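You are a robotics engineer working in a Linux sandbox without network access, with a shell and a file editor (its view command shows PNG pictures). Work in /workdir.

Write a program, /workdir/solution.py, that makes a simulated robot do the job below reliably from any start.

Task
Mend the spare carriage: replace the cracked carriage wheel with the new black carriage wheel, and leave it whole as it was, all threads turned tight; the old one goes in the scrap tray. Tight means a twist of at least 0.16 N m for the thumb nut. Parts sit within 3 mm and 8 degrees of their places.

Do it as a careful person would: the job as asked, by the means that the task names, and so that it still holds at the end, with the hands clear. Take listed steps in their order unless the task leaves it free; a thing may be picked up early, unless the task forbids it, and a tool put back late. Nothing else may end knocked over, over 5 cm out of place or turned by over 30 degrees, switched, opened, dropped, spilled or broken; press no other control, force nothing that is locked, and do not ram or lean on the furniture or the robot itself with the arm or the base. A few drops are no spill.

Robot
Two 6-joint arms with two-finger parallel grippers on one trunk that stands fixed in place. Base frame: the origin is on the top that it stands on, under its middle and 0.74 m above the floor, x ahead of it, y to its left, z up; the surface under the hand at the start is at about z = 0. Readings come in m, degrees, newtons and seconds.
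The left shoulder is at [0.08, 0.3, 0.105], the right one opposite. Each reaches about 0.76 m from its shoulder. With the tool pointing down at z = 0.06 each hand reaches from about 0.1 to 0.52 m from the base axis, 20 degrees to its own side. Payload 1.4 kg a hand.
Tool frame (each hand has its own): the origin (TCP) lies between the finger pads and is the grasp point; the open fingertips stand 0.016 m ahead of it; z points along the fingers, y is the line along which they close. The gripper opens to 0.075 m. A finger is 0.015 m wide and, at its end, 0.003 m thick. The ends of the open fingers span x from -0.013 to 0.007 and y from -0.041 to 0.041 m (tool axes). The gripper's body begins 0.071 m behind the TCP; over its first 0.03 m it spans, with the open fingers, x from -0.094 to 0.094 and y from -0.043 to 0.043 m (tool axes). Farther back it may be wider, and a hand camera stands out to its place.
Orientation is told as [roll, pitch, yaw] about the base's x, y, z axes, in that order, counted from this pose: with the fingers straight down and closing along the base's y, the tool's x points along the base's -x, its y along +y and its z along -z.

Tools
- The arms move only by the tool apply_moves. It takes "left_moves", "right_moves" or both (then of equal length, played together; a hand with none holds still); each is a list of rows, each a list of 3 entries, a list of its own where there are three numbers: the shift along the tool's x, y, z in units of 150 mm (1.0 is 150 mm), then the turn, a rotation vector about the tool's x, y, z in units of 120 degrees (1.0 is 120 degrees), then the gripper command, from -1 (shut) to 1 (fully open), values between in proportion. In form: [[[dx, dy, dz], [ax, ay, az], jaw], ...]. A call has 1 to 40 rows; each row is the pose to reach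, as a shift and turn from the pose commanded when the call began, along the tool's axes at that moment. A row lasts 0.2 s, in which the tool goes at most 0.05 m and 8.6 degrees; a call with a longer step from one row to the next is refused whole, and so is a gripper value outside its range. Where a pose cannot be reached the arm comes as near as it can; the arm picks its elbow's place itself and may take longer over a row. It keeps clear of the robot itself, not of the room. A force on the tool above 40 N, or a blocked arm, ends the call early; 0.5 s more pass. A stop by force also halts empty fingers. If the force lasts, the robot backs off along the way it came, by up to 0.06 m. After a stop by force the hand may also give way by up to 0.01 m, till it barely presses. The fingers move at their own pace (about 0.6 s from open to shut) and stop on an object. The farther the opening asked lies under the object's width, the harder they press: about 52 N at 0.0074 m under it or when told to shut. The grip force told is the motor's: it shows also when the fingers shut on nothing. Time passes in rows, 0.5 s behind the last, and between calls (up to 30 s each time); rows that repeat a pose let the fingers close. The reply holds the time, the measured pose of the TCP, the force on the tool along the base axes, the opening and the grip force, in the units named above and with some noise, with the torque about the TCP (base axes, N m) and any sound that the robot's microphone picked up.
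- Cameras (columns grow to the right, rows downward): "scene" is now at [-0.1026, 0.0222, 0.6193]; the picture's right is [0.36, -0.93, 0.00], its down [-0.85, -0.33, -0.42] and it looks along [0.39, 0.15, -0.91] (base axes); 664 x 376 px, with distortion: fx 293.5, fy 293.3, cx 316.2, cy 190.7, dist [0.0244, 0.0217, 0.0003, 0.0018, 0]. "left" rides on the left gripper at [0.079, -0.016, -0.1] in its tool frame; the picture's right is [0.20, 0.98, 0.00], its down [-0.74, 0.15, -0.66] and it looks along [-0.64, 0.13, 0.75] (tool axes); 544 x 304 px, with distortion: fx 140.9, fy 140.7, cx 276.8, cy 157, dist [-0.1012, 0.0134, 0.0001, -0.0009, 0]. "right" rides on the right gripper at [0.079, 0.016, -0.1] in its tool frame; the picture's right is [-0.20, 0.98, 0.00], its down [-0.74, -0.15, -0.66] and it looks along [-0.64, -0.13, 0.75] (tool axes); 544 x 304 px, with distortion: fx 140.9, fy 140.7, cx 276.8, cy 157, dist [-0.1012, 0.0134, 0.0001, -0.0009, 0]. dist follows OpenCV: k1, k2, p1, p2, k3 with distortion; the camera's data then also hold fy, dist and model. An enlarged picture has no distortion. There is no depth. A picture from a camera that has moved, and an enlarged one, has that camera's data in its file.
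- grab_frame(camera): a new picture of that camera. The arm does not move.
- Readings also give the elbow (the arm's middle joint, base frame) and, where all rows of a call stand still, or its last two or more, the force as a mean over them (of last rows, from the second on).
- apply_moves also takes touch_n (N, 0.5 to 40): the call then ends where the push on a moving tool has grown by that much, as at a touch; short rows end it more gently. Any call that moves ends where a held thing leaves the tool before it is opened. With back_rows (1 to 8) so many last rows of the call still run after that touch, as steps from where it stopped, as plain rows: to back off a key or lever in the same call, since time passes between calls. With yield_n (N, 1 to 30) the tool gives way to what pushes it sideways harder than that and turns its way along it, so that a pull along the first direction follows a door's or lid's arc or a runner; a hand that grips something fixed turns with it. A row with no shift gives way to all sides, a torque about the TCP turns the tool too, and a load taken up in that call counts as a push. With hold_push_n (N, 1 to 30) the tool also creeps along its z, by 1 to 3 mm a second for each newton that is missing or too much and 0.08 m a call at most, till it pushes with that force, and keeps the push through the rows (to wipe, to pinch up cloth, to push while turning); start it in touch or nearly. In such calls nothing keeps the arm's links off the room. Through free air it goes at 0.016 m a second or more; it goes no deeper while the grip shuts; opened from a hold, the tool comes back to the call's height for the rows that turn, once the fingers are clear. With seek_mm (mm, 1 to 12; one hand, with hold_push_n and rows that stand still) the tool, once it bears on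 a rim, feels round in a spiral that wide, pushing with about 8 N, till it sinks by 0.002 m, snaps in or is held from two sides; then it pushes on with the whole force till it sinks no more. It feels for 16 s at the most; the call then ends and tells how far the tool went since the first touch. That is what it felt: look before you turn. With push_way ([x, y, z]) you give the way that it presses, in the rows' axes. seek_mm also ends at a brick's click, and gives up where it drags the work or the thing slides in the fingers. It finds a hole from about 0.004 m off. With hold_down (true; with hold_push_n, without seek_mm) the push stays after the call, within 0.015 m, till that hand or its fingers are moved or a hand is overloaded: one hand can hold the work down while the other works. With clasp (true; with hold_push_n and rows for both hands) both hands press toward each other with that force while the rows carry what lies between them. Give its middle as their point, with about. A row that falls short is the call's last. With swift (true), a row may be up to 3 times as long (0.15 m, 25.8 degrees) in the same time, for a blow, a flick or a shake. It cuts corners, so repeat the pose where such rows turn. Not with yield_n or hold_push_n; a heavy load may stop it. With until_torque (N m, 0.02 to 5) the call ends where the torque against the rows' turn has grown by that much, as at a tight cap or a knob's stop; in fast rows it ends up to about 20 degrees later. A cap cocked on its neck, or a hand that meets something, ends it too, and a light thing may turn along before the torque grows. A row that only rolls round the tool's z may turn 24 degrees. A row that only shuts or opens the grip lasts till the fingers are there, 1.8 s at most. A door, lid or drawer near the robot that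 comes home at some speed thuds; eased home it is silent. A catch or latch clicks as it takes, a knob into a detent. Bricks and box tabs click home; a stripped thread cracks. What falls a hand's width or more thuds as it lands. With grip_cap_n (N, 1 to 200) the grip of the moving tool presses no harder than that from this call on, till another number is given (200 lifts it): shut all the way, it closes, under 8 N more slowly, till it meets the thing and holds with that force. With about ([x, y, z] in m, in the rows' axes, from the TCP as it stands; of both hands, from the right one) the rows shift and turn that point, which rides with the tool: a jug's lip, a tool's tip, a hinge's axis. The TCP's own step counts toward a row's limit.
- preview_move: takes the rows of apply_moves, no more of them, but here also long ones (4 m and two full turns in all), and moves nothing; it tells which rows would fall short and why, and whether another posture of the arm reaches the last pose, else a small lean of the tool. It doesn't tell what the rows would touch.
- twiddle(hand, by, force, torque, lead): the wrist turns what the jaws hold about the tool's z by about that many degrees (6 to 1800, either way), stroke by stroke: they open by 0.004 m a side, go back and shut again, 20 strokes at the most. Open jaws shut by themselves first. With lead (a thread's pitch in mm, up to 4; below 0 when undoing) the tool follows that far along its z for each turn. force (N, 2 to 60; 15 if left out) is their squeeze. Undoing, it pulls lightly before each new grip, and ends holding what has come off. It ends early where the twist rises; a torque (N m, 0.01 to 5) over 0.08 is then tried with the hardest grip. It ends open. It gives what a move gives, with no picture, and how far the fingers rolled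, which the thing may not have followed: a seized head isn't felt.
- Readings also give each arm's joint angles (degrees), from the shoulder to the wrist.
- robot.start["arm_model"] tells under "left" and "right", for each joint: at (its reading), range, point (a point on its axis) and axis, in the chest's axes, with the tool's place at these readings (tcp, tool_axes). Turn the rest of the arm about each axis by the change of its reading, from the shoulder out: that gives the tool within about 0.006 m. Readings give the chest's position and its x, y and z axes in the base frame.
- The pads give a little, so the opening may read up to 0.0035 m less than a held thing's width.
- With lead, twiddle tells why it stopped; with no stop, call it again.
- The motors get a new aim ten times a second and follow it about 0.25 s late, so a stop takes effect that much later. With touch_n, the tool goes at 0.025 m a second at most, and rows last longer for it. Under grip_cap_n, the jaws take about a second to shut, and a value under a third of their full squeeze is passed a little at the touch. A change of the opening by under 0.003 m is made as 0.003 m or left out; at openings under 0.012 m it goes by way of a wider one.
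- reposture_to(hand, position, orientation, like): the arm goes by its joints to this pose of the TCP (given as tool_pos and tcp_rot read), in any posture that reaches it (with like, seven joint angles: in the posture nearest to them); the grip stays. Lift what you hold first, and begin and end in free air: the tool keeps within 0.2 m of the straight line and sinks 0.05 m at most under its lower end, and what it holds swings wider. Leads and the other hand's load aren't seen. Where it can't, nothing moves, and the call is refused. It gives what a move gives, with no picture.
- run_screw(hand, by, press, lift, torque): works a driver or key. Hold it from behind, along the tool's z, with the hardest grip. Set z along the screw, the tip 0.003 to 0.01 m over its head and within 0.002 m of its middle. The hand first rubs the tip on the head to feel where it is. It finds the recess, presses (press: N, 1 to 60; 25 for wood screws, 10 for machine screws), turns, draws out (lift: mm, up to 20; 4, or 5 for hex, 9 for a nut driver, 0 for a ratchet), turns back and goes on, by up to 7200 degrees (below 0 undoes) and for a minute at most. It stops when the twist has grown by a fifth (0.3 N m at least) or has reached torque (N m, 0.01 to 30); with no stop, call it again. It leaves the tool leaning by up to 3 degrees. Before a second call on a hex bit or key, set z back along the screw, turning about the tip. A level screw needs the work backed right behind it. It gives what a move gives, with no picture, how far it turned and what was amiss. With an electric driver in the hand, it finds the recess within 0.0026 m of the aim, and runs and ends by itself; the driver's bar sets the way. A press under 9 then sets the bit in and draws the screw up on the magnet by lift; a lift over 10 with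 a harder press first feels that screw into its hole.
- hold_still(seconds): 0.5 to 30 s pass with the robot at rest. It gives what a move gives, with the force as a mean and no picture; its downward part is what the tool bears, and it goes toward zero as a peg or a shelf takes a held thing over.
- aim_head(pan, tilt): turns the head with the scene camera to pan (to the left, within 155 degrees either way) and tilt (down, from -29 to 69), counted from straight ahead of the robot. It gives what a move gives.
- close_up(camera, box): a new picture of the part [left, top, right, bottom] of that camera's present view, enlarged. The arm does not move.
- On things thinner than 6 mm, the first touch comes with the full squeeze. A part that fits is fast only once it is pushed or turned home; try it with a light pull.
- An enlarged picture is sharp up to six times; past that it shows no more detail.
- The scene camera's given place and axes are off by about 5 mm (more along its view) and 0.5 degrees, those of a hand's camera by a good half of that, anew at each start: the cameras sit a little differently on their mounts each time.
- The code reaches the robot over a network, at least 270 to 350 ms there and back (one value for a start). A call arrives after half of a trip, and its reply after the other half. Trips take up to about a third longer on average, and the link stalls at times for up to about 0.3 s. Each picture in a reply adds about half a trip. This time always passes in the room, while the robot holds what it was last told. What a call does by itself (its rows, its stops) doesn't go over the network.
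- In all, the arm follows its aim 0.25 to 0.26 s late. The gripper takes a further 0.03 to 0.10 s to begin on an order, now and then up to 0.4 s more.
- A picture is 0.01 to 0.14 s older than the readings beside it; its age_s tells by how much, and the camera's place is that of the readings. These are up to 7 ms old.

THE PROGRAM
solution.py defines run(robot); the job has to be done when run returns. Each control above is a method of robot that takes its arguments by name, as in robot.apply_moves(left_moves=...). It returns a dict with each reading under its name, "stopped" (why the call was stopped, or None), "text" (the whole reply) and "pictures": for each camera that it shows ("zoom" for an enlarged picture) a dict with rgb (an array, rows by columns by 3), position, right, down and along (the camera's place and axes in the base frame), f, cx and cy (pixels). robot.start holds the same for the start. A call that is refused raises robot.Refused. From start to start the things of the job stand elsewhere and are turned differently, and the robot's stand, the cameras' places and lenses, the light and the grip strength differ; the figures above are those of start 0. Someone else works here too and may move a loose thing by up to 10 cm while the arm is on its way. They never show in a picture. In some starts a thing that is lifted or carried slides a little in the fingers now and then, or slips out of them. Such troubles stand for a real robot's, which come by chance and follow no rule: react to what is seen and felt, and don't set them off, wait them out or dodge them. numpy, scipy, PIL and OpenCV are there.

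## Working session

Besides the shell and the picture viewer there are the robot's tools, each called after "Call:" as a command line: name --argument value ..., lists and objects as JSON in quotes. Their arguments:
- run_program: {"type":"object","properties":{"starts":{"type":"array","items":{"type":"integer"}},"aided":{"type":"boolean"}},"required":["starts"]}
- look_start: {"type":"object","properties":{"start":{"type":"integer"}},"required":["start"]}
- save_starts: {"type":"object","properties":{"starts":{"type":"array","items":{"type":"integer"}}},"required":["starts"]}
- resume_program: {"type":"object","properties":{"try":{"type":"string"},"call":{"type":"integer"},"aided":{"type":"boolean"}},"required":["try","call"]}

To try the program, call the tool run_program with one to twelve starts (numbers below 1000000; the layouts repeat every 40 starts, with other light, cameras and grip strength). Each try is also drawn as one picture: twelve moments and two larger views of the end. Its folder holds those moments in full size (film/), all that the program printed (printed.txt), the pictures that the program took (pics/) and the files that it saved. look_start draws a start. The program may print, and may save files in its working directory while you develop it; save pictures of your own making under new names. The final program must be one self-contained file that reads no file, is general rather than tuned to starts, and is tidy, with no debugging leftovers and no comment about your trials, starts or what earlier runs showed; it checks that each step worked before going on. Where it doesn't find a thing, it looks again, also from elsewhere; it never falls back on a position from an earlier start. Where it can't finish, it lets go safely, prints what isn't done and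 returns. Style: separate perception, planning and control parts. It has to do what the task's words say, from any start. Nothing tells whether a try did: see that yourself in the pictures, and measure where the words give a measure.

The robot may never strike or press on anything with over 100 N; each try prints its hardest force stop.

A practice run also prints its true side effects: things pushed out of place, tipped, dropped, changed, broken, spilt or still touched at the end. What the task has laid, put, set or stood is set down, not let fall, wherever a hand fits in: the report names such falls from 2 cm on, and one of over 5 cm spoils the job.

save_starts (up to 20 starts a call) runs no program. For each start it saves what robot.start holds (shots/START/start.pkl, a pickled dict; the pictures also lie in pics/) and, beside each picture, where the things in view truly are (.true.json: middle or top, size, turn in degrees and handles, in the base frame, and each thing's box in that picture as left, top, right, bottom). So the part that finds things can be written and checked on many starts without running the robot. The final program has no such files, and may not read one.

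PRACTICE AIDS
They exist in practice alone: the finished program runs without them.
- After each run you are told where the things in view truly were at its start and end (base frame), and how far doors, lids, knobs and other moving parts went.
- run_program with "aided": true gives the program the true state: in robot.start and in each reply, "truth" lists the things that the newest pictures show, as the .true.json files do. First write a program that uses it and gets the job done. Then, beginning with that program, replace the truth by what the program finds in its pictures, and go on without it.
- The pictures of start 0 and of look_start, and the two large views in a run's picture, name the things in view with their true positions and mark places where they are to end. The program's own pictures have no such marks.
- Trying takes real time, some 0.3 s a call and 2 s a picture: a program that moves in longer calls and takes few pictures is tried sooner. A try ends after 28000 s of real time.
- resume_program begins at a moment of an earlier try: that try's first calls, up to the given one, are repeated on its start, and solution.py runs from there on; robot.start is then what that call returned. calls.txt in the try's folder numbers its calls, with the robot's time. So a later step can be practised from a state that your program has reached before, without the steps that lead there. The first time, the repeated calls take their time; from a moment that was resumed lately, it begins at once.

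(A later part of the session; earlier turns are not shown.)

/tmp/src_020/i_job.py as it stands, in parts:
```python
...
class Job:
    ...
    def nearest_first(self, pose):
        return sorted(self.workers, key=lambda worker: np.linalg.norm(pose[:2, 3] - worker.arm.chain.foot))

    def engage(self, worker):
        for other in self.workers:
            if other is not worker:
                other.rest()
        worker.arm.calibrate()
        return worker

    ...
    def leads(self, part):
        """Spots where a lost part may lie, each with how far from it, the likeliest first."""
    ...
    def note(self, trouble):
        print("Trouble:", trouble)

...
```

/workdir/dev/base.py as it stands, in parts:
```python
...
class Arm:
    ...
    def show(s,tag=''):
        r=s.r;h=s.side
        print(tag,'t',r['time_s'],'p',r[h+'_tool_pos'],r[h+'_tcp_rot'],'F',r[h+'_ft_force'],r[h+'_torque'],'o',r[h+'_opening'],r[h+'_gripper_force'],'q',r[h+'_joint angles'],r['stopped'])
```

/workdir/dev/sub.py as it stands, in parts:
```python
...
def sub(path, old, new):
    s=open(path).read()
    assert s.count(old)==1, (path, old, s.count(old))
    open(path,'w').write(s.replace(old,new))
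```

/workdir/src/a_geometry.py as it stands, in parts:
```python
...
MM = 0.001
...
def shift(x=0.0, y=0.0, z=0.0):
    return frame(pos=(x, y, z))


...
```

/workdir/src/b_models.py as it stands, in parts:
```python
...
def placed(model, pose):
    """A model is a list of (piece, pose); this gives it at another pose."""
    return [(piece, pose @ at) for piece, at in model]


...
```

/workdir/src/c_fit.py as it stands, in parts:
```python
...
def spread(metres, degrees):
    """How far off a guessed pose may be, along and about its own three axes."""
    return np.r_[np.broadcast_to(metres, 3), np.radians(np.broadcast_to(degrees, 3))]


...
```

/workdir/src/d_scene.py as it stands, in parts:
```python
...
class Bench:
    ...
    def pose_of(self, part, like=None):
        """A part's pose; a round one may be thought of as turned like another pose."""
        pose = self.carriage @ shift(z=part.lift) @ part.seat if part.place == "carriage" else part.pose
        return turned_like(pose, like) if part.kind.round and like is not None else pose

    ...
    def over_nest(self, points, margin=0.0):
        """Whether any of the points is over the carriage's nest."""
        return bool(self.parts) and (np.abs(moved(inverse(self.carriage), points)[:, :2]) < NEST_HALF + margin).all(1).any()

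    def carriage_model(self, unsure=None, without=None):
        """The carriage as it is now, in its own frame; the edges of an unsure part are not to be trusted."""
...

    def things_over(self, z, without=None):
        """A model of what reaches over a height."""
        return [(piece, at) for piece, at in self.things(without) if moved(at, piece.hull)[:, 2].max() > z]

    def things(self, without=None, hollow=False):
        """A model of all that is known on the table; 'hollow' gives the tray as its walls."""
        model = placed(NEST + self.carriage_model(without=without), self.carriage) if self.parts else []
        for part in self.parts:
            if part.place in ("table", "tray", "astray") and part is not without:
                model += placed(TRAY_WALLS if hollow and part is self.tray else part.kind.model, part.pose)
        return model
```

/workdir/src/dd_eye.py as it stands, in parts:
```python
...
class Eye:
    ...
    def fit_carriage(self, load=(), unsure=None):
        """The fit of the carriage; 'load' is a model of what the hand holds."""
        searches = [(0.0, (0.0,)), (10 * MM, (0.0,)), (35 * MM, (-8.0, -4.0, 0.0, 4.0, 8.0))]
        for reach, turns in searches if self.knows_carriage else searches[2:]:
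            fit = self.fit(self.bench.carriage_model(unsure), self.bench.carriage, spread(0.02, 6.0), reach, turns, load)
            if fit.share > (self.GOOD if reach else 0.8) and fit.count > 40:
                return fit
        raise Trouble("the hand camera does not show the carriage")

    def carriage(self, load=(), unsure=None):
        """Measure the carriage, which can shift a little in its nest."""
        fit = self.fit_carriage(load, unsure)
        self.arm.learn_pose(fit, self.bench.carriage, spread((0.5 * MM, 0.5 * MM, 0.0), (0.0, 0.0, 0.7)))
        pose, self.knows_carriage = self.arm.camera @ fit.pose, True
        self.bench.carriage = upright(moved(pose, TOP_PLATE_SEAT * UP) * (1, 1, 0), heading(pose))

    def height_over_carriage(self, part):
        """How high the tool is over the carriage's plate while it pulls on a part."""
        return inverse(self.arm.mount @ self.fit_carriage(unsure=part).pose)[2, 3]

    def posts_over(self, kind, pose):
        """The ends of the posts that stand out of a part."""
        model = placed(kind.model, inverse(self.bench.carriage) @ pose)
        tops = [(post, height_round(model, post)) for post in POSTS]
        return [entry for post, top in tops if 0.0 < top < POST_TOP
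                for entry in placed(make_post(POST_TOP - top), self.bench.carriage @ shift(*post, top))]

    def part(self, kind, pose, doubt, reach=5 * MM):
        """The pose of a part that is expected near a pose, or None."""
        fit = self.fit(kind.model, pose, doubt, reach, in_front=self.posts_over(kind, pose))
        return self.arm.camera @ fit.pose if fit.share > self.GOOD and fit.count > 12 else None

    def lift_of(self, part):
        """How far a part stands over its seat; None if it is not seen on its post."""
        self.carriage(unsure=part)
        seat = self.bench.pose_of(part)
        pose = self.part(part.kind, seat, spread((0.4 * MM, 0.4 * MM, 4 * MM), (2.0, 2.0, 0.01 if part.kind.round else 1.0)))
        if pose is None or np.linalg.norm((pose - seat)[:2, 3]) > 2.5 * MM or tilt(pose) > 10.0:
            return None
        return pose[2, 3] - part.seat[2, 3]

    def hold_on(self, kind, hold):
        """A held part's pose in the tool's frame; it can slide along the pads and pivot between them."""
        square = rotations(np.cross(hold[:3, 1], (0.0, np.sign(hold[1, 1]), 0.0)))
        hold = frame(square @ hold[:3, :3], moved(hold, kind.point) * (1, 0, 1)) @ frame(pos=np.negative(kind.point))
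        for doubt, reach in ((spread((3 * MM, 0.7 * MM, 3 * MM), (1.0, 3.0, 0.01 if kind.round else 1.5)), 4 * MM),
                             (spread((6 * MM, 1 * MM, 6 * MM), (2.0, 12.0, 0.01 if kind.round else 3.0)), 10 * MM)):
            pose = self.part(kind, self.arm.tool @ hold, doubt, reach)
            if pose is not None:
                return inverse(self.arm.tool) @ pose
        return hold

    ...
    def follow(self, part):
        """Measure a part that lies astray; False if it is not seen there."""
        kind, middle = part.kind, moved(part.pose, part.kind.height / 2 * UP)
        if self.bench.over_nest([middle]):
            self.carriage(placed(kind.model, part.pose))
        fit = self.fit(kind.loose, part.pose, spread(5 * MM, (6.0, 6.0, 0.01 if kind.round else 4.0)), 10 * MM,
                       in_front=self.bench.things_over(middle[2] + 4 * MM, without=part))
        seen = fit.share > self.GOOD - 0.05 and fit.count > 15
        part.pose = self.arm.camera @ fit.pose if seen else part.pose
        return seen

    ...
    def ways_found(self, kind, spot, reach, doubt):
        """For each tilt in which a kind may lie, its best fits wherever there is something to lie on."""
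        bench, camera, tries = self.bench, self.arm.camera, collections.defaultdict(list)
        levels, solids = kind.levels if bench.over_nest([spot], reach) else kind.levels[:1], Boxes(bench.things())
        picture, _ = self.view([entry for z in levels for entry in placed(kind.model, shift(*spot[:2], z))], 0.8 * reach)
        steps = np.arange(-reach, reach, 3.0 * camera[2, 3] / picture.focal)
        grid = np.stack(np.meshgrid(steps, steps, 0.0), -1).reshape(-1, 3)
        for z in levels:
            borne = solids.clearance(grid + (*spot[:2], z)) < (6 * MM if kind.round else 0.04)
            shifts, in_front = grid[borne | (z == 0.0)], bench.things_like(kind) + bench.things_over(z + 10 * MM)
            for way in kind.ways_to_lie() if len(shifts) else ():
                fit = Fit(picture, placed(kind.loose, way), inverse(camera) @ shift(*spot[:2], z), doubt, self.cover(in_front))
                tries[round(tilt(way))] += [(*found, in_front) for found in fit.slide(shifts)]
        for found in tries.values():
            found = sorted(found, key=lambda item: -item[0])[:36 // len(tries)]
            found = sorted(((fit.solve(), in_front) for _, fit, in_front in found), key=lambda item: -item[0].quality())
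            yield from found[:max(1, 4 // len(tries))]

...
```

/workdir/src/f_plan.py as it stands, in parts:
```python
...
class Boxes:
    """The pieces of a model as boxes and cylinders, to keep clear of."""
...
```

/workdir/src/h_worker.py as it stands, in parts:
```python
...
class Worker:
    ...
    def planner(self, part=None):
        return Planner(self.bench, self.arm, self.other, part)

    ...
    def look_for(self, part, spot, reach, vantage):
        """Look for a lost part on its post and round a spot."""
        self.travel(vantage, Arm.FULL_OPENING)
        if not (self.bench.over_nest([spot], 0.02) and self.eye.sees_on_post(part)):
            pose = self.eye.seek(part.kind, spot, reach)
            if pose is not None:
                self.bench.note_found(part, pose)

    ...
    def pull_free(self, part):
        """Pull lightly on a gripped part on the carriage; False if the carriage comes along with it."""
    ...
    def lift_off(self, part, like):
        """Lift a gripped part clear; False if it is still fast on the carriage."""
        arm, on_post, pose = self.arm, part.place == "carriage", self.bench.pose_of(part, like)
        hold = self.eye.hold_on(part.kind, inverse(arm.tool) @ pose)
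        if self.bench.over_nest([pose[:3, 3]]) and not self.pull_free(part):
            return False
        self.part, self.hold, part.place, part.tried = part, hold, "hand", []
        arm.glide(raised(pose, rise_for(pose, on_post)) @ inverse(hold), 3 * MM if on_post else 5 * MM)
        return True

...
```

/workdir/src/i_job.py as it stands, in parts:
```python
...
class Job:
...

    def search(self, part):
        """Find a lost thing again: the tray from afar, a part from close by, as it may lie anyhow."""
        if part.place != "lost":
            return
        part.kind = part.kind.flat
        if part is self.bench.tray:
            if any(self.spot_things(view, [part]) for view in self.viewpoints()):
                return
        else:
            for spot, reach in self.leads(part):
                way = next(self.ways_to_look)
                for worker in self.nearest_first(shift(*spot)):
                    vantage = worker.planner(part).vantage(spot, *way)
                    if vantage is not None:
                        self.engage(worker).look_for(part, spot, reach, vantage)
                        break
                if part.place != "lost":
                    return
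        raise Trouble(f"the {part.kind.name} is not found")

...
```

```bash
cd /workdir && for f in runs/01[89]_start*/log.txt runs/021*/log.txt; do grep -B1 " lift " $f | grep "fit spacer" | cut -c1-120 | sed "s|^|$(dirname $f | xargs basename) |"; done
```

```text
018_start41  365  737.7      fit spacer 0.98 57 d [0.  0.2 1.6] [-0.3 -0.6 -0. ] sd [0.3 0.2 0.7] [0.9 1.4 0. ]
018_start53  338  703.0      fit spacer 0.97 57 d [-0.1  0.4  1.6] [ 0.3 -0.5 -0. ] sd [0.2 0.2 0.7] [1.2 1.1 0. ]
018_start59  329  699.9      fit spacer 1.00 58 d [0.2 0.1 0.8] [ 0.5 -0.7  0. ] sd [0.2 0.2 0.8] [1.1 1.2 0. ]
018_start63  428  878.6      fit spacer 0.98 60 d [0.  0.3 0.7] [-0.  -0.7 -0. ] sd [0.2 0.1 0.7] [0.9 1.3 0. ]
018_start64  318  713.2      fit spacer 0.98 57 d [-0.   0.1  1.1] [-0.  -0.2  0. ] sd [0.2 0.2 0.7] [1.2 1.1 0. ]
018_start67  343  739.6      fit spacer 1.00 58 d [0.2 0.1 1. ] [ 0.4 -0.3 -0. ] sd [0.2 0.2 0.8] [1.2 1.1 0. ]
018_start82  367  768.9      fit spacer 0.98 58 d [0.1 0.1 0.6] [-0.6 -0.3 -0. ] sd [0.3 0.1 0.7] [0.7 1.4 0. ]
019_start111  334  695.8      fit spacer 0.97 56 d [0.1 0.4 2.4] [ 0.3 -0.6  0. ] sd [0.2 0.2 0.7] [1.1 1.2 0. ]
019_start150  331  719.1      fit spacer 0.98 58 d [-0.2  0.1  1. ] [-0.3 -0.4  0. ] sd [0.2 0.2 0.7] [1.2 1.1 0. ]
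019_start46  345  710.8      fit spacer 1.00 64 d [0.  0.5 0.2] [-0.5  0.   0. ] sd [0.3 0.1 0.6] [0.6 1.1 0. ]
019_start54  341  738.0      fit spacer 0.98 59 d [-0.2  0.4  1.3] [ 0.2 -0.5  0. ] sd [0.2 0.2 0.7] [1.1 1.2 0. ]
019_start77  333  689.7      fit spacer 1.00 58 d [-0.1  0.1  0. ] [-0.2 -0.2 -0. ] sd [0.2 0.2 0.7] [1.  1.3 0. ]
019_start99  335  699.9      fit spacer 0.98 58 d [-0.3  0.2  0.6] [-0.5 -0.2  0. ] sd [0.2 0.2 0.7] [1.2 1.2 0. ]
021_start13  671 1228.4      fit spacer 0.42 30 d [-0.1  0.3 -6.5] [-0.9 -0.6 -0. ] sd [0.4 0.2 0.9] [1.  1.4 0. ]
021_start13  716 1301.3      fit spacer 1.00 13 d [ 0.4 -0.2  0.3] [ 0.9  1.9 -0. ] sd [0.3 0.3 2.4] [1.8 1.5 0. ]
021_start13  729 1324.0      fit spacer 0.43 30 d [-0.3  0.1 -5.4] [-0.5 -1.7 -0. ] sd [0.3 0.3 1. ] [1.4 1.3 0. ]
021_start13  759 1352.0      fit spacer 0.39 28 d [-0.1 -0.1 -4.9] [ 0.8 -0.8 -0. ] sd [0.2 0.4 1. ] [1.7 1.1 0. ]
021_start13  767 1361.5      fit spacer 0.41 29 d [-0.1  0.2 -3.1] [-1.4  0.1  0. ] sd [0.3 0.2 0.9] [1.  1.5 0. ]
021_start13  785 1385.4      fit spacer 0.43 28 d [-0.1  0.  -1. ] [-0.5 -0.6 -0. ] sd [0.3 0.3 0.8] [1.6 1.7 0. ]
021_start13  803 1409.4      fit spacer 0.36 22 d [-0.1 -0.  -0.5] [-0.2 -0.3 -0. ] sd [0.2 0.4 0.6] [2.  1.6 0. ]
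021_start13  833 1436.9      fit spacer 0.37 26 d [-0.2  0.2 -5.7] [-1.2 -0.5 -0. ] sd [0.4 0.2 0.9] [1.1 1.6 0. ]
021_start20  738 1339.4      fit spacer 0.41 29 d [-0.5  0.  -4.9] [ 0.2 -2.5 -0. ] sd [0.2 0.3 1.3] [1.3 1.1 0. ]
021_start20  783 1409.9      fit spacer 0.42 27 d [-0.2 -0.1 -0.7] [-0.1 -0.6 -0. ] sd [0.2 0.4 0.6] [1.8 1.3 0. ]
021_start20  812 1458.5      fit spacer 0.51 36 d [ -0.5  -0.1 -10.6] [ 0.8 -0.7 -0. ] sd [0.2 0.3 1.2] [1.2 1.1 0. ]
021_start36  848 1579.0      fit spacer 0.33 23 d [-0.  -0.1 -2. ] [ 0.1 -0.7  0. ] sd [0.2 0.4 0.8] [1.4 1.1 0. ]
021_start36  879 1609.5      fit spacer 0.38 27 d [-0.1 -0.1 -3.9] [-0.1 -0.1 -0. ] sd [0.4 0.2 0.7] [1.2 1.7 0. ]
021_start36  888 1618.5      fit spacer 0.37 26 d [ 0.  -0.1 -2. ] [ 0.3  0.6 -0. ] sd [0.3 0.3 0.8] [1.5 1.5 0. ]
021_start36 1001 1791.7      fit spacer 0.46 33 d [-0.  -0.1 -4.8] [0.8 0.2 0. ] sd [0.3 0.2 0.8] [1.2 1.5 0. ]
021_start36 1032 1822.4      fit spacer 0.39 28 d [ 0.  -0.2 -4.8] [ 1.  -0.1  0. ] sd [0.3 0.2 0.8] [1.2 1.5 0. ]
021_start36 1041 1831.2      fit spacer 0.35 24 d [ 0.3 -0.  -1.2] [ 0.1  0.4 -0. ] sd [0.2 0.4 0.6] [1.7 1.5 0. ]
021_start36 1083 1916.6      fit spacer 0.44 32 d [-0.  -0.1 -4.9] [ 0.8 -0.2 -0. ] sd [0.3 0.2 0.8] [1.1 1.4 0. ]
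021_start36 1114 1947.2      fit spacer 0.34 24 d [-0.1 -0.1 -2.3] [ 0.2 -0.1  0. ] sd [0.2 0.4 0.8] [1.5 1.2 0. ]
021_start36 1123 1957.7      fit spacer 0.43 31 d [-0.2 -0.1 -6.2] [ 0.6 -0.7  0. ] sd [0.3 0.2 0.9] [0.9 1.4 0. ]
021_start36 1165 2037.2      fit spacer 0.36 25 d [ 0.  -0.  -2.3] [ 0.1 -0.3  0. ] sd [0.2 0.4 0.8] [1.4 1.2 0. ]
021_start36 1196 2067.6      fit spacer 0.44 31 d [-0.1 -0.1 -4.5] [ 0.5 -0.3 -0. ] sd [0.4 0.2 0.7] [1.1 1.6 0. ]
021_start5 1033 1888.7      fit spacer 0.40 29 d [-0.1 -0.1 -5.1] [ 0.2 -1.  -0. ] sd [0.2 0.3 1. ] [1.5 1.  0. ]
021_start5 1063 1918.6      fit spacer 0.36 26 d [-0.1 -0.  -4.4] [ 0.1 -0.4 -0. ] sd [0.3 0.3 0.7] [1.3 1.6 0. ]
021_start5 1122 2017.8      fit spacer 0.48 34 d [-0.2 -0.1 -4.3] [-0.1 -0.2  0. ] sd [0.2 0.3 1. ] [1.2 1.1 0. ]
```

```bash
cd /workdir && for f in runs/0*_start*/log.txt; do grep -B2 "on post? True" $f | grep "fit " | cut -c1-120 | sed "s|^|$(dirname $f | xargs basename) |"; done; for f in runs/01[89]_start*/log.txt; do grep -B1 " lift " $f | grep "fit thumbnut" ; done | awk '{for(i=1;i<=NF;i++) if($i=="thumbnut"){print $(i+2)}}' | sort -n | awk '{b=int($1/5)*5; c[b]++} END{for(k in c) print k, c[k]}' | sort -n
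```

```text
017_start11  155  314.5      fit thumbnut 0.95 59 d [-0.1  0.   1.1] [ 0.6 -0.4 -0. ] sd [0.2 0.4 0.2] [0.6 0.7 0. ]
017_start11  238  489.8      fit thumbnut 0.97 60 d [0.2 0.3 1.2] [-0.9 -0.2 -0. ] sd [0.3 0.2 0.2] [0.6 0.6 0. ]
017_start12  348  710.9      fit crackedwheel 0.94 72 d [-0.4  0.5 -0.3] [-0.8 -0.3 -0. ] sd [0.2 0.2 0.5] [0.7 0.7 0. ]
018_start67  129  289.7      fit thumbnut 0.94 58 d [-0.1  0.1  0.8] [ 0.2 -0.4 -0. ] sd [0.2 0.3 0.4] [0.8 0.9 0. ]
021_start13  716 1301.3      fit spacer 1.00 13 d [ 0.4 -0.2  0.3] [ 0.9  1.9 -0. ] sd [0.3 0.3 2.4] [1.8 1.5 0. ]
0 7
5 5
10 2
40 3
45 1
50 45
55 274
60 114
```

```bash
cd /workdir && cp -r src /tmp/src_021 && cat > /tmp/e1.py <<'EOF'
import sys; sys.path.append('/workdir/dev')
from sub import sub
E='src/dd_eye.py'
sub(E,'''        searches = [(0.0, (0.0,)), (10 * MM, (0.0,)), (35 * MM, (-8.0, -4.0, 0.0, 4.0, 8.0))]
        for reach, turns in searches if self.knows_carriage else searches[2:]:
            fit = self.fit(self.bench.carriage_model(unsure), self.bench.carriage, spread(0.02, 6.0), reach, turns, load)
''','''        bench, searches = self.bench, [(0.0, (0.0,)), (10 * MM, (0.0,)), (35 * MM, (-8.0, -4.0, 0.0, 4.0, 8.0))]
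        for reach, turns in searches if self.knows_carriage else searches[2:]:
            fit = self.fit(bench.carriage_model(unsure), bench.carriage, spread(0.02, 6.0), reach, turns,
                           [*load, *bench.strays()])
''')
sub(E,'''    def height_over_carriage(self, part):''','''    def sees_carriage_at(self, pose):
        """Whether a pose is over the carriage, and that can be measured."""
        if self.bench.over_nest([pose[:3, 3]]):
            with contextlib.suppress(Trouble):
                self.carriage()
                return True
        return False

    def height_over_carriage(self, part):''')
sub(E,'''    def part(self, kind, pose, doubt, reach=5 * MM):
        """The pose of a part that is expected near a pose, or None."""
        fit = self.fit(kind.model, pose, doubt, reach, in_front=self.posts_over(kind, pose))
        return self.arm.camera @ fit.pose if fit.share > self.GOOD and fit.count > 12 else None
''','''    def part(self, kind, pose, doubt, reach, edges):
        """The pose of a part that is expected near a pose, or None unless over so many of its edge samples are met."""
        fit = self.fit(kind.model, pose, doubt, reach, in_front=self.posts_over(kind, pose))
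        return self.arm.camera @ fit.pose if fit.share > self.GOOD and fit.count > edges else None
''')
sub(E,'''        seat = self.bench.pose_of(part)
        pose = self.part(part.kind, seat, spread((0.4 * MM, 0.4 * MM, 4 * MM), (2.0, 2.0, 0.01 if part.kind.round else 1.0)))
''','''        seat = self.bench.pose_of(part)
        doubt = spread((0.4 * MM, 0.4 * MM, 4 * MM), (2.0, 2.0, 0.01 if part.kind.round else 1.0))
        pose = self.part(part.kind, seat, doubt, 5 * MM, 24)
''')
sub(E,'''            pose = self.part(kind, self.arm.tool @ hold, doubt, reach)
''','''            pose = self.part(kind, self.arm.tool @ hold, doubt, reach, 12)
''')
sub(E,'''        if self.bench.over_nest([middle]):
            self.carriage(placed(kind.model, part.pose))
''','''        self.sees_carriage_at(part.pose)
''')
sub(E,'''        levels, solids = kind.levels if bench.over_nest([spot], reach) else kind.levels[:1], Boxes(bench.things())
''','''        levels = kind.levels if bench.over_nest([spot], reach) else kind.levels[:1]
        solids = Boxes([(piece, at) for piece, at in bench.things() if np.ptp(piece.hull, axis=0)[:2].max() > 10 * MM])
''')
sub('src/d_scene.py','''    def things_over(self, z, without=None):''','''    def strays(self):
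        """A model of the parts that lie astray."""
        return [entry for part in self.parts if part.place == "astray" for entry in placed(part.kind.model, part.pose)]

    def things_over(self, z, without=None):''')
sub('src/h_worker.py','''        if self.bench.over_nest([pose[:3, 3]]) and not self.pull_free(part):''','''        if (on_post or self.eye.sees_carriage_at(pose)) and not self.pull_free(part):''')
sub('src/i_job.py','''            for spot, reach in self.leads(part):
                way = next(self.ways_to_look)
                for worker in self.nearest_first(shift(*spot)):
                    vantage = worker.planner(part).vantage(spot, *way)
                    if vantage is not None:
                        self.engage(worker).look_for(part, spot, reach, vantage)
                        break
                if part.place != "lost":
''','''            for spot, reach in self.leads(part):
                self.look_closely(part, spot, reach)
                if part.place != "lost":
''')
sub('src/i_job.py','''    def search(self, part):''','''    def look_closely(self, part, spot, reach):
        """Look for a lost part round a spot with the nearest hand that gets there, each time from another side."""
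        way = next(self.ways_to_look)
        for worker in self.nearest_first(shift(*spot)):
            vantage = worker.planner(part).vantage(spot, *way)
            if vantage is not None:
                try:
                    return self.engage(worker).look_for(part, spot, reach, vantage)
                except Trouble as trouble:
                    self.note(trouble)

    def search(self, part):''')
EOF
python3 /tmp/e1.py; sed -n 1,30p src/a_geometry.py; grep -n "Piece(" src/*.py | head
```

```text
"""Mend the spare carriage: swap its cracked wheel for the new one.

The arms are soft and their readings are millimetres and degrees off, so every
approach is measured with the hand camera against a model of the parts.

Sections: geometry, models of the things, perception, planning, control, the job.
Lengths are in metres, angles in degrees, poses are 4 x 4 matrices.
"""
import collections
import copy
import functools
import itertools

import cv2
import numpy as np
from scipy import linalg, ndimage, spatial
from scipy.spatial.transform import Rotation


# ======================================================================
# Geometry
# ======================================================================

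MM = 0.001
UP = np.array([0.0, 0.0, 1.0])
FINGERS_DOWN = np.diag([-1.0, 1.0, -1.0])


def frame(rot=None, pos=None):
    out = np.eye(4)
src/b_models.py:135:    return [(Piece(piece.hull, is_round=piece.round), at) for piece, at in model]
src/b_models.py:193:    pieces = [Piece((np.array(points) * MM + (0, opening / 2, 0)) * (1, side, 1))
src/b_models.py:195:    body = Piece([(x, y, z) for x in (-0.095, 0.012) for y in (-0.05, 0.05) for z in (-0.062, -0.12)])
src/b_models.py:206:        return Piece(edges=[line(*(run if side < 0 else run[::-1]), "any", 1 * MM) for run in runs])
src/e_kin.py:96:        links = [Piece(np.vstack(ends)) for ends in zip(balls, balls[1:])] + [Piece(bones[2] + ELBOW_RADIUS * ball)]
```

```bash
cd /workdir && sed -i 's/^import copy$/import contextlib\nimport copy/' src/a_geometry.py && sed -i 's/sees_carriage_at/carriage_under/' src/*.py && python3 - <<'EOF'
import sys; sys.path.append('/workdir/dev')
from sub import sub
sub('src/dd_eye.py','"""Whether a pose is over the carriage, and that can be measured."""','"""Measure the carriage if it is under a pose; False if it is not, or does not show."""')
EOF
dev/build.sh dev/trace.py && python3 -c "
import ast;ast.parse(open('/workdir/solution.py').read())" && python3 -m pyflakes solution.py 2>/dev/null | head; cd dev && timeout 500 python3 t6.py 28 2>&1 | tail -20
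```

```text
28 left 3s S0/180 0:0.5, S10/180 0:1.4, S10/180 15:1.6, 15:2.5, 0:0.7, 20:1.3|--, -30:6.4|--, 0:0.0, 15:1.2, 0:0.0, 0:0.6, 15:0.8
```

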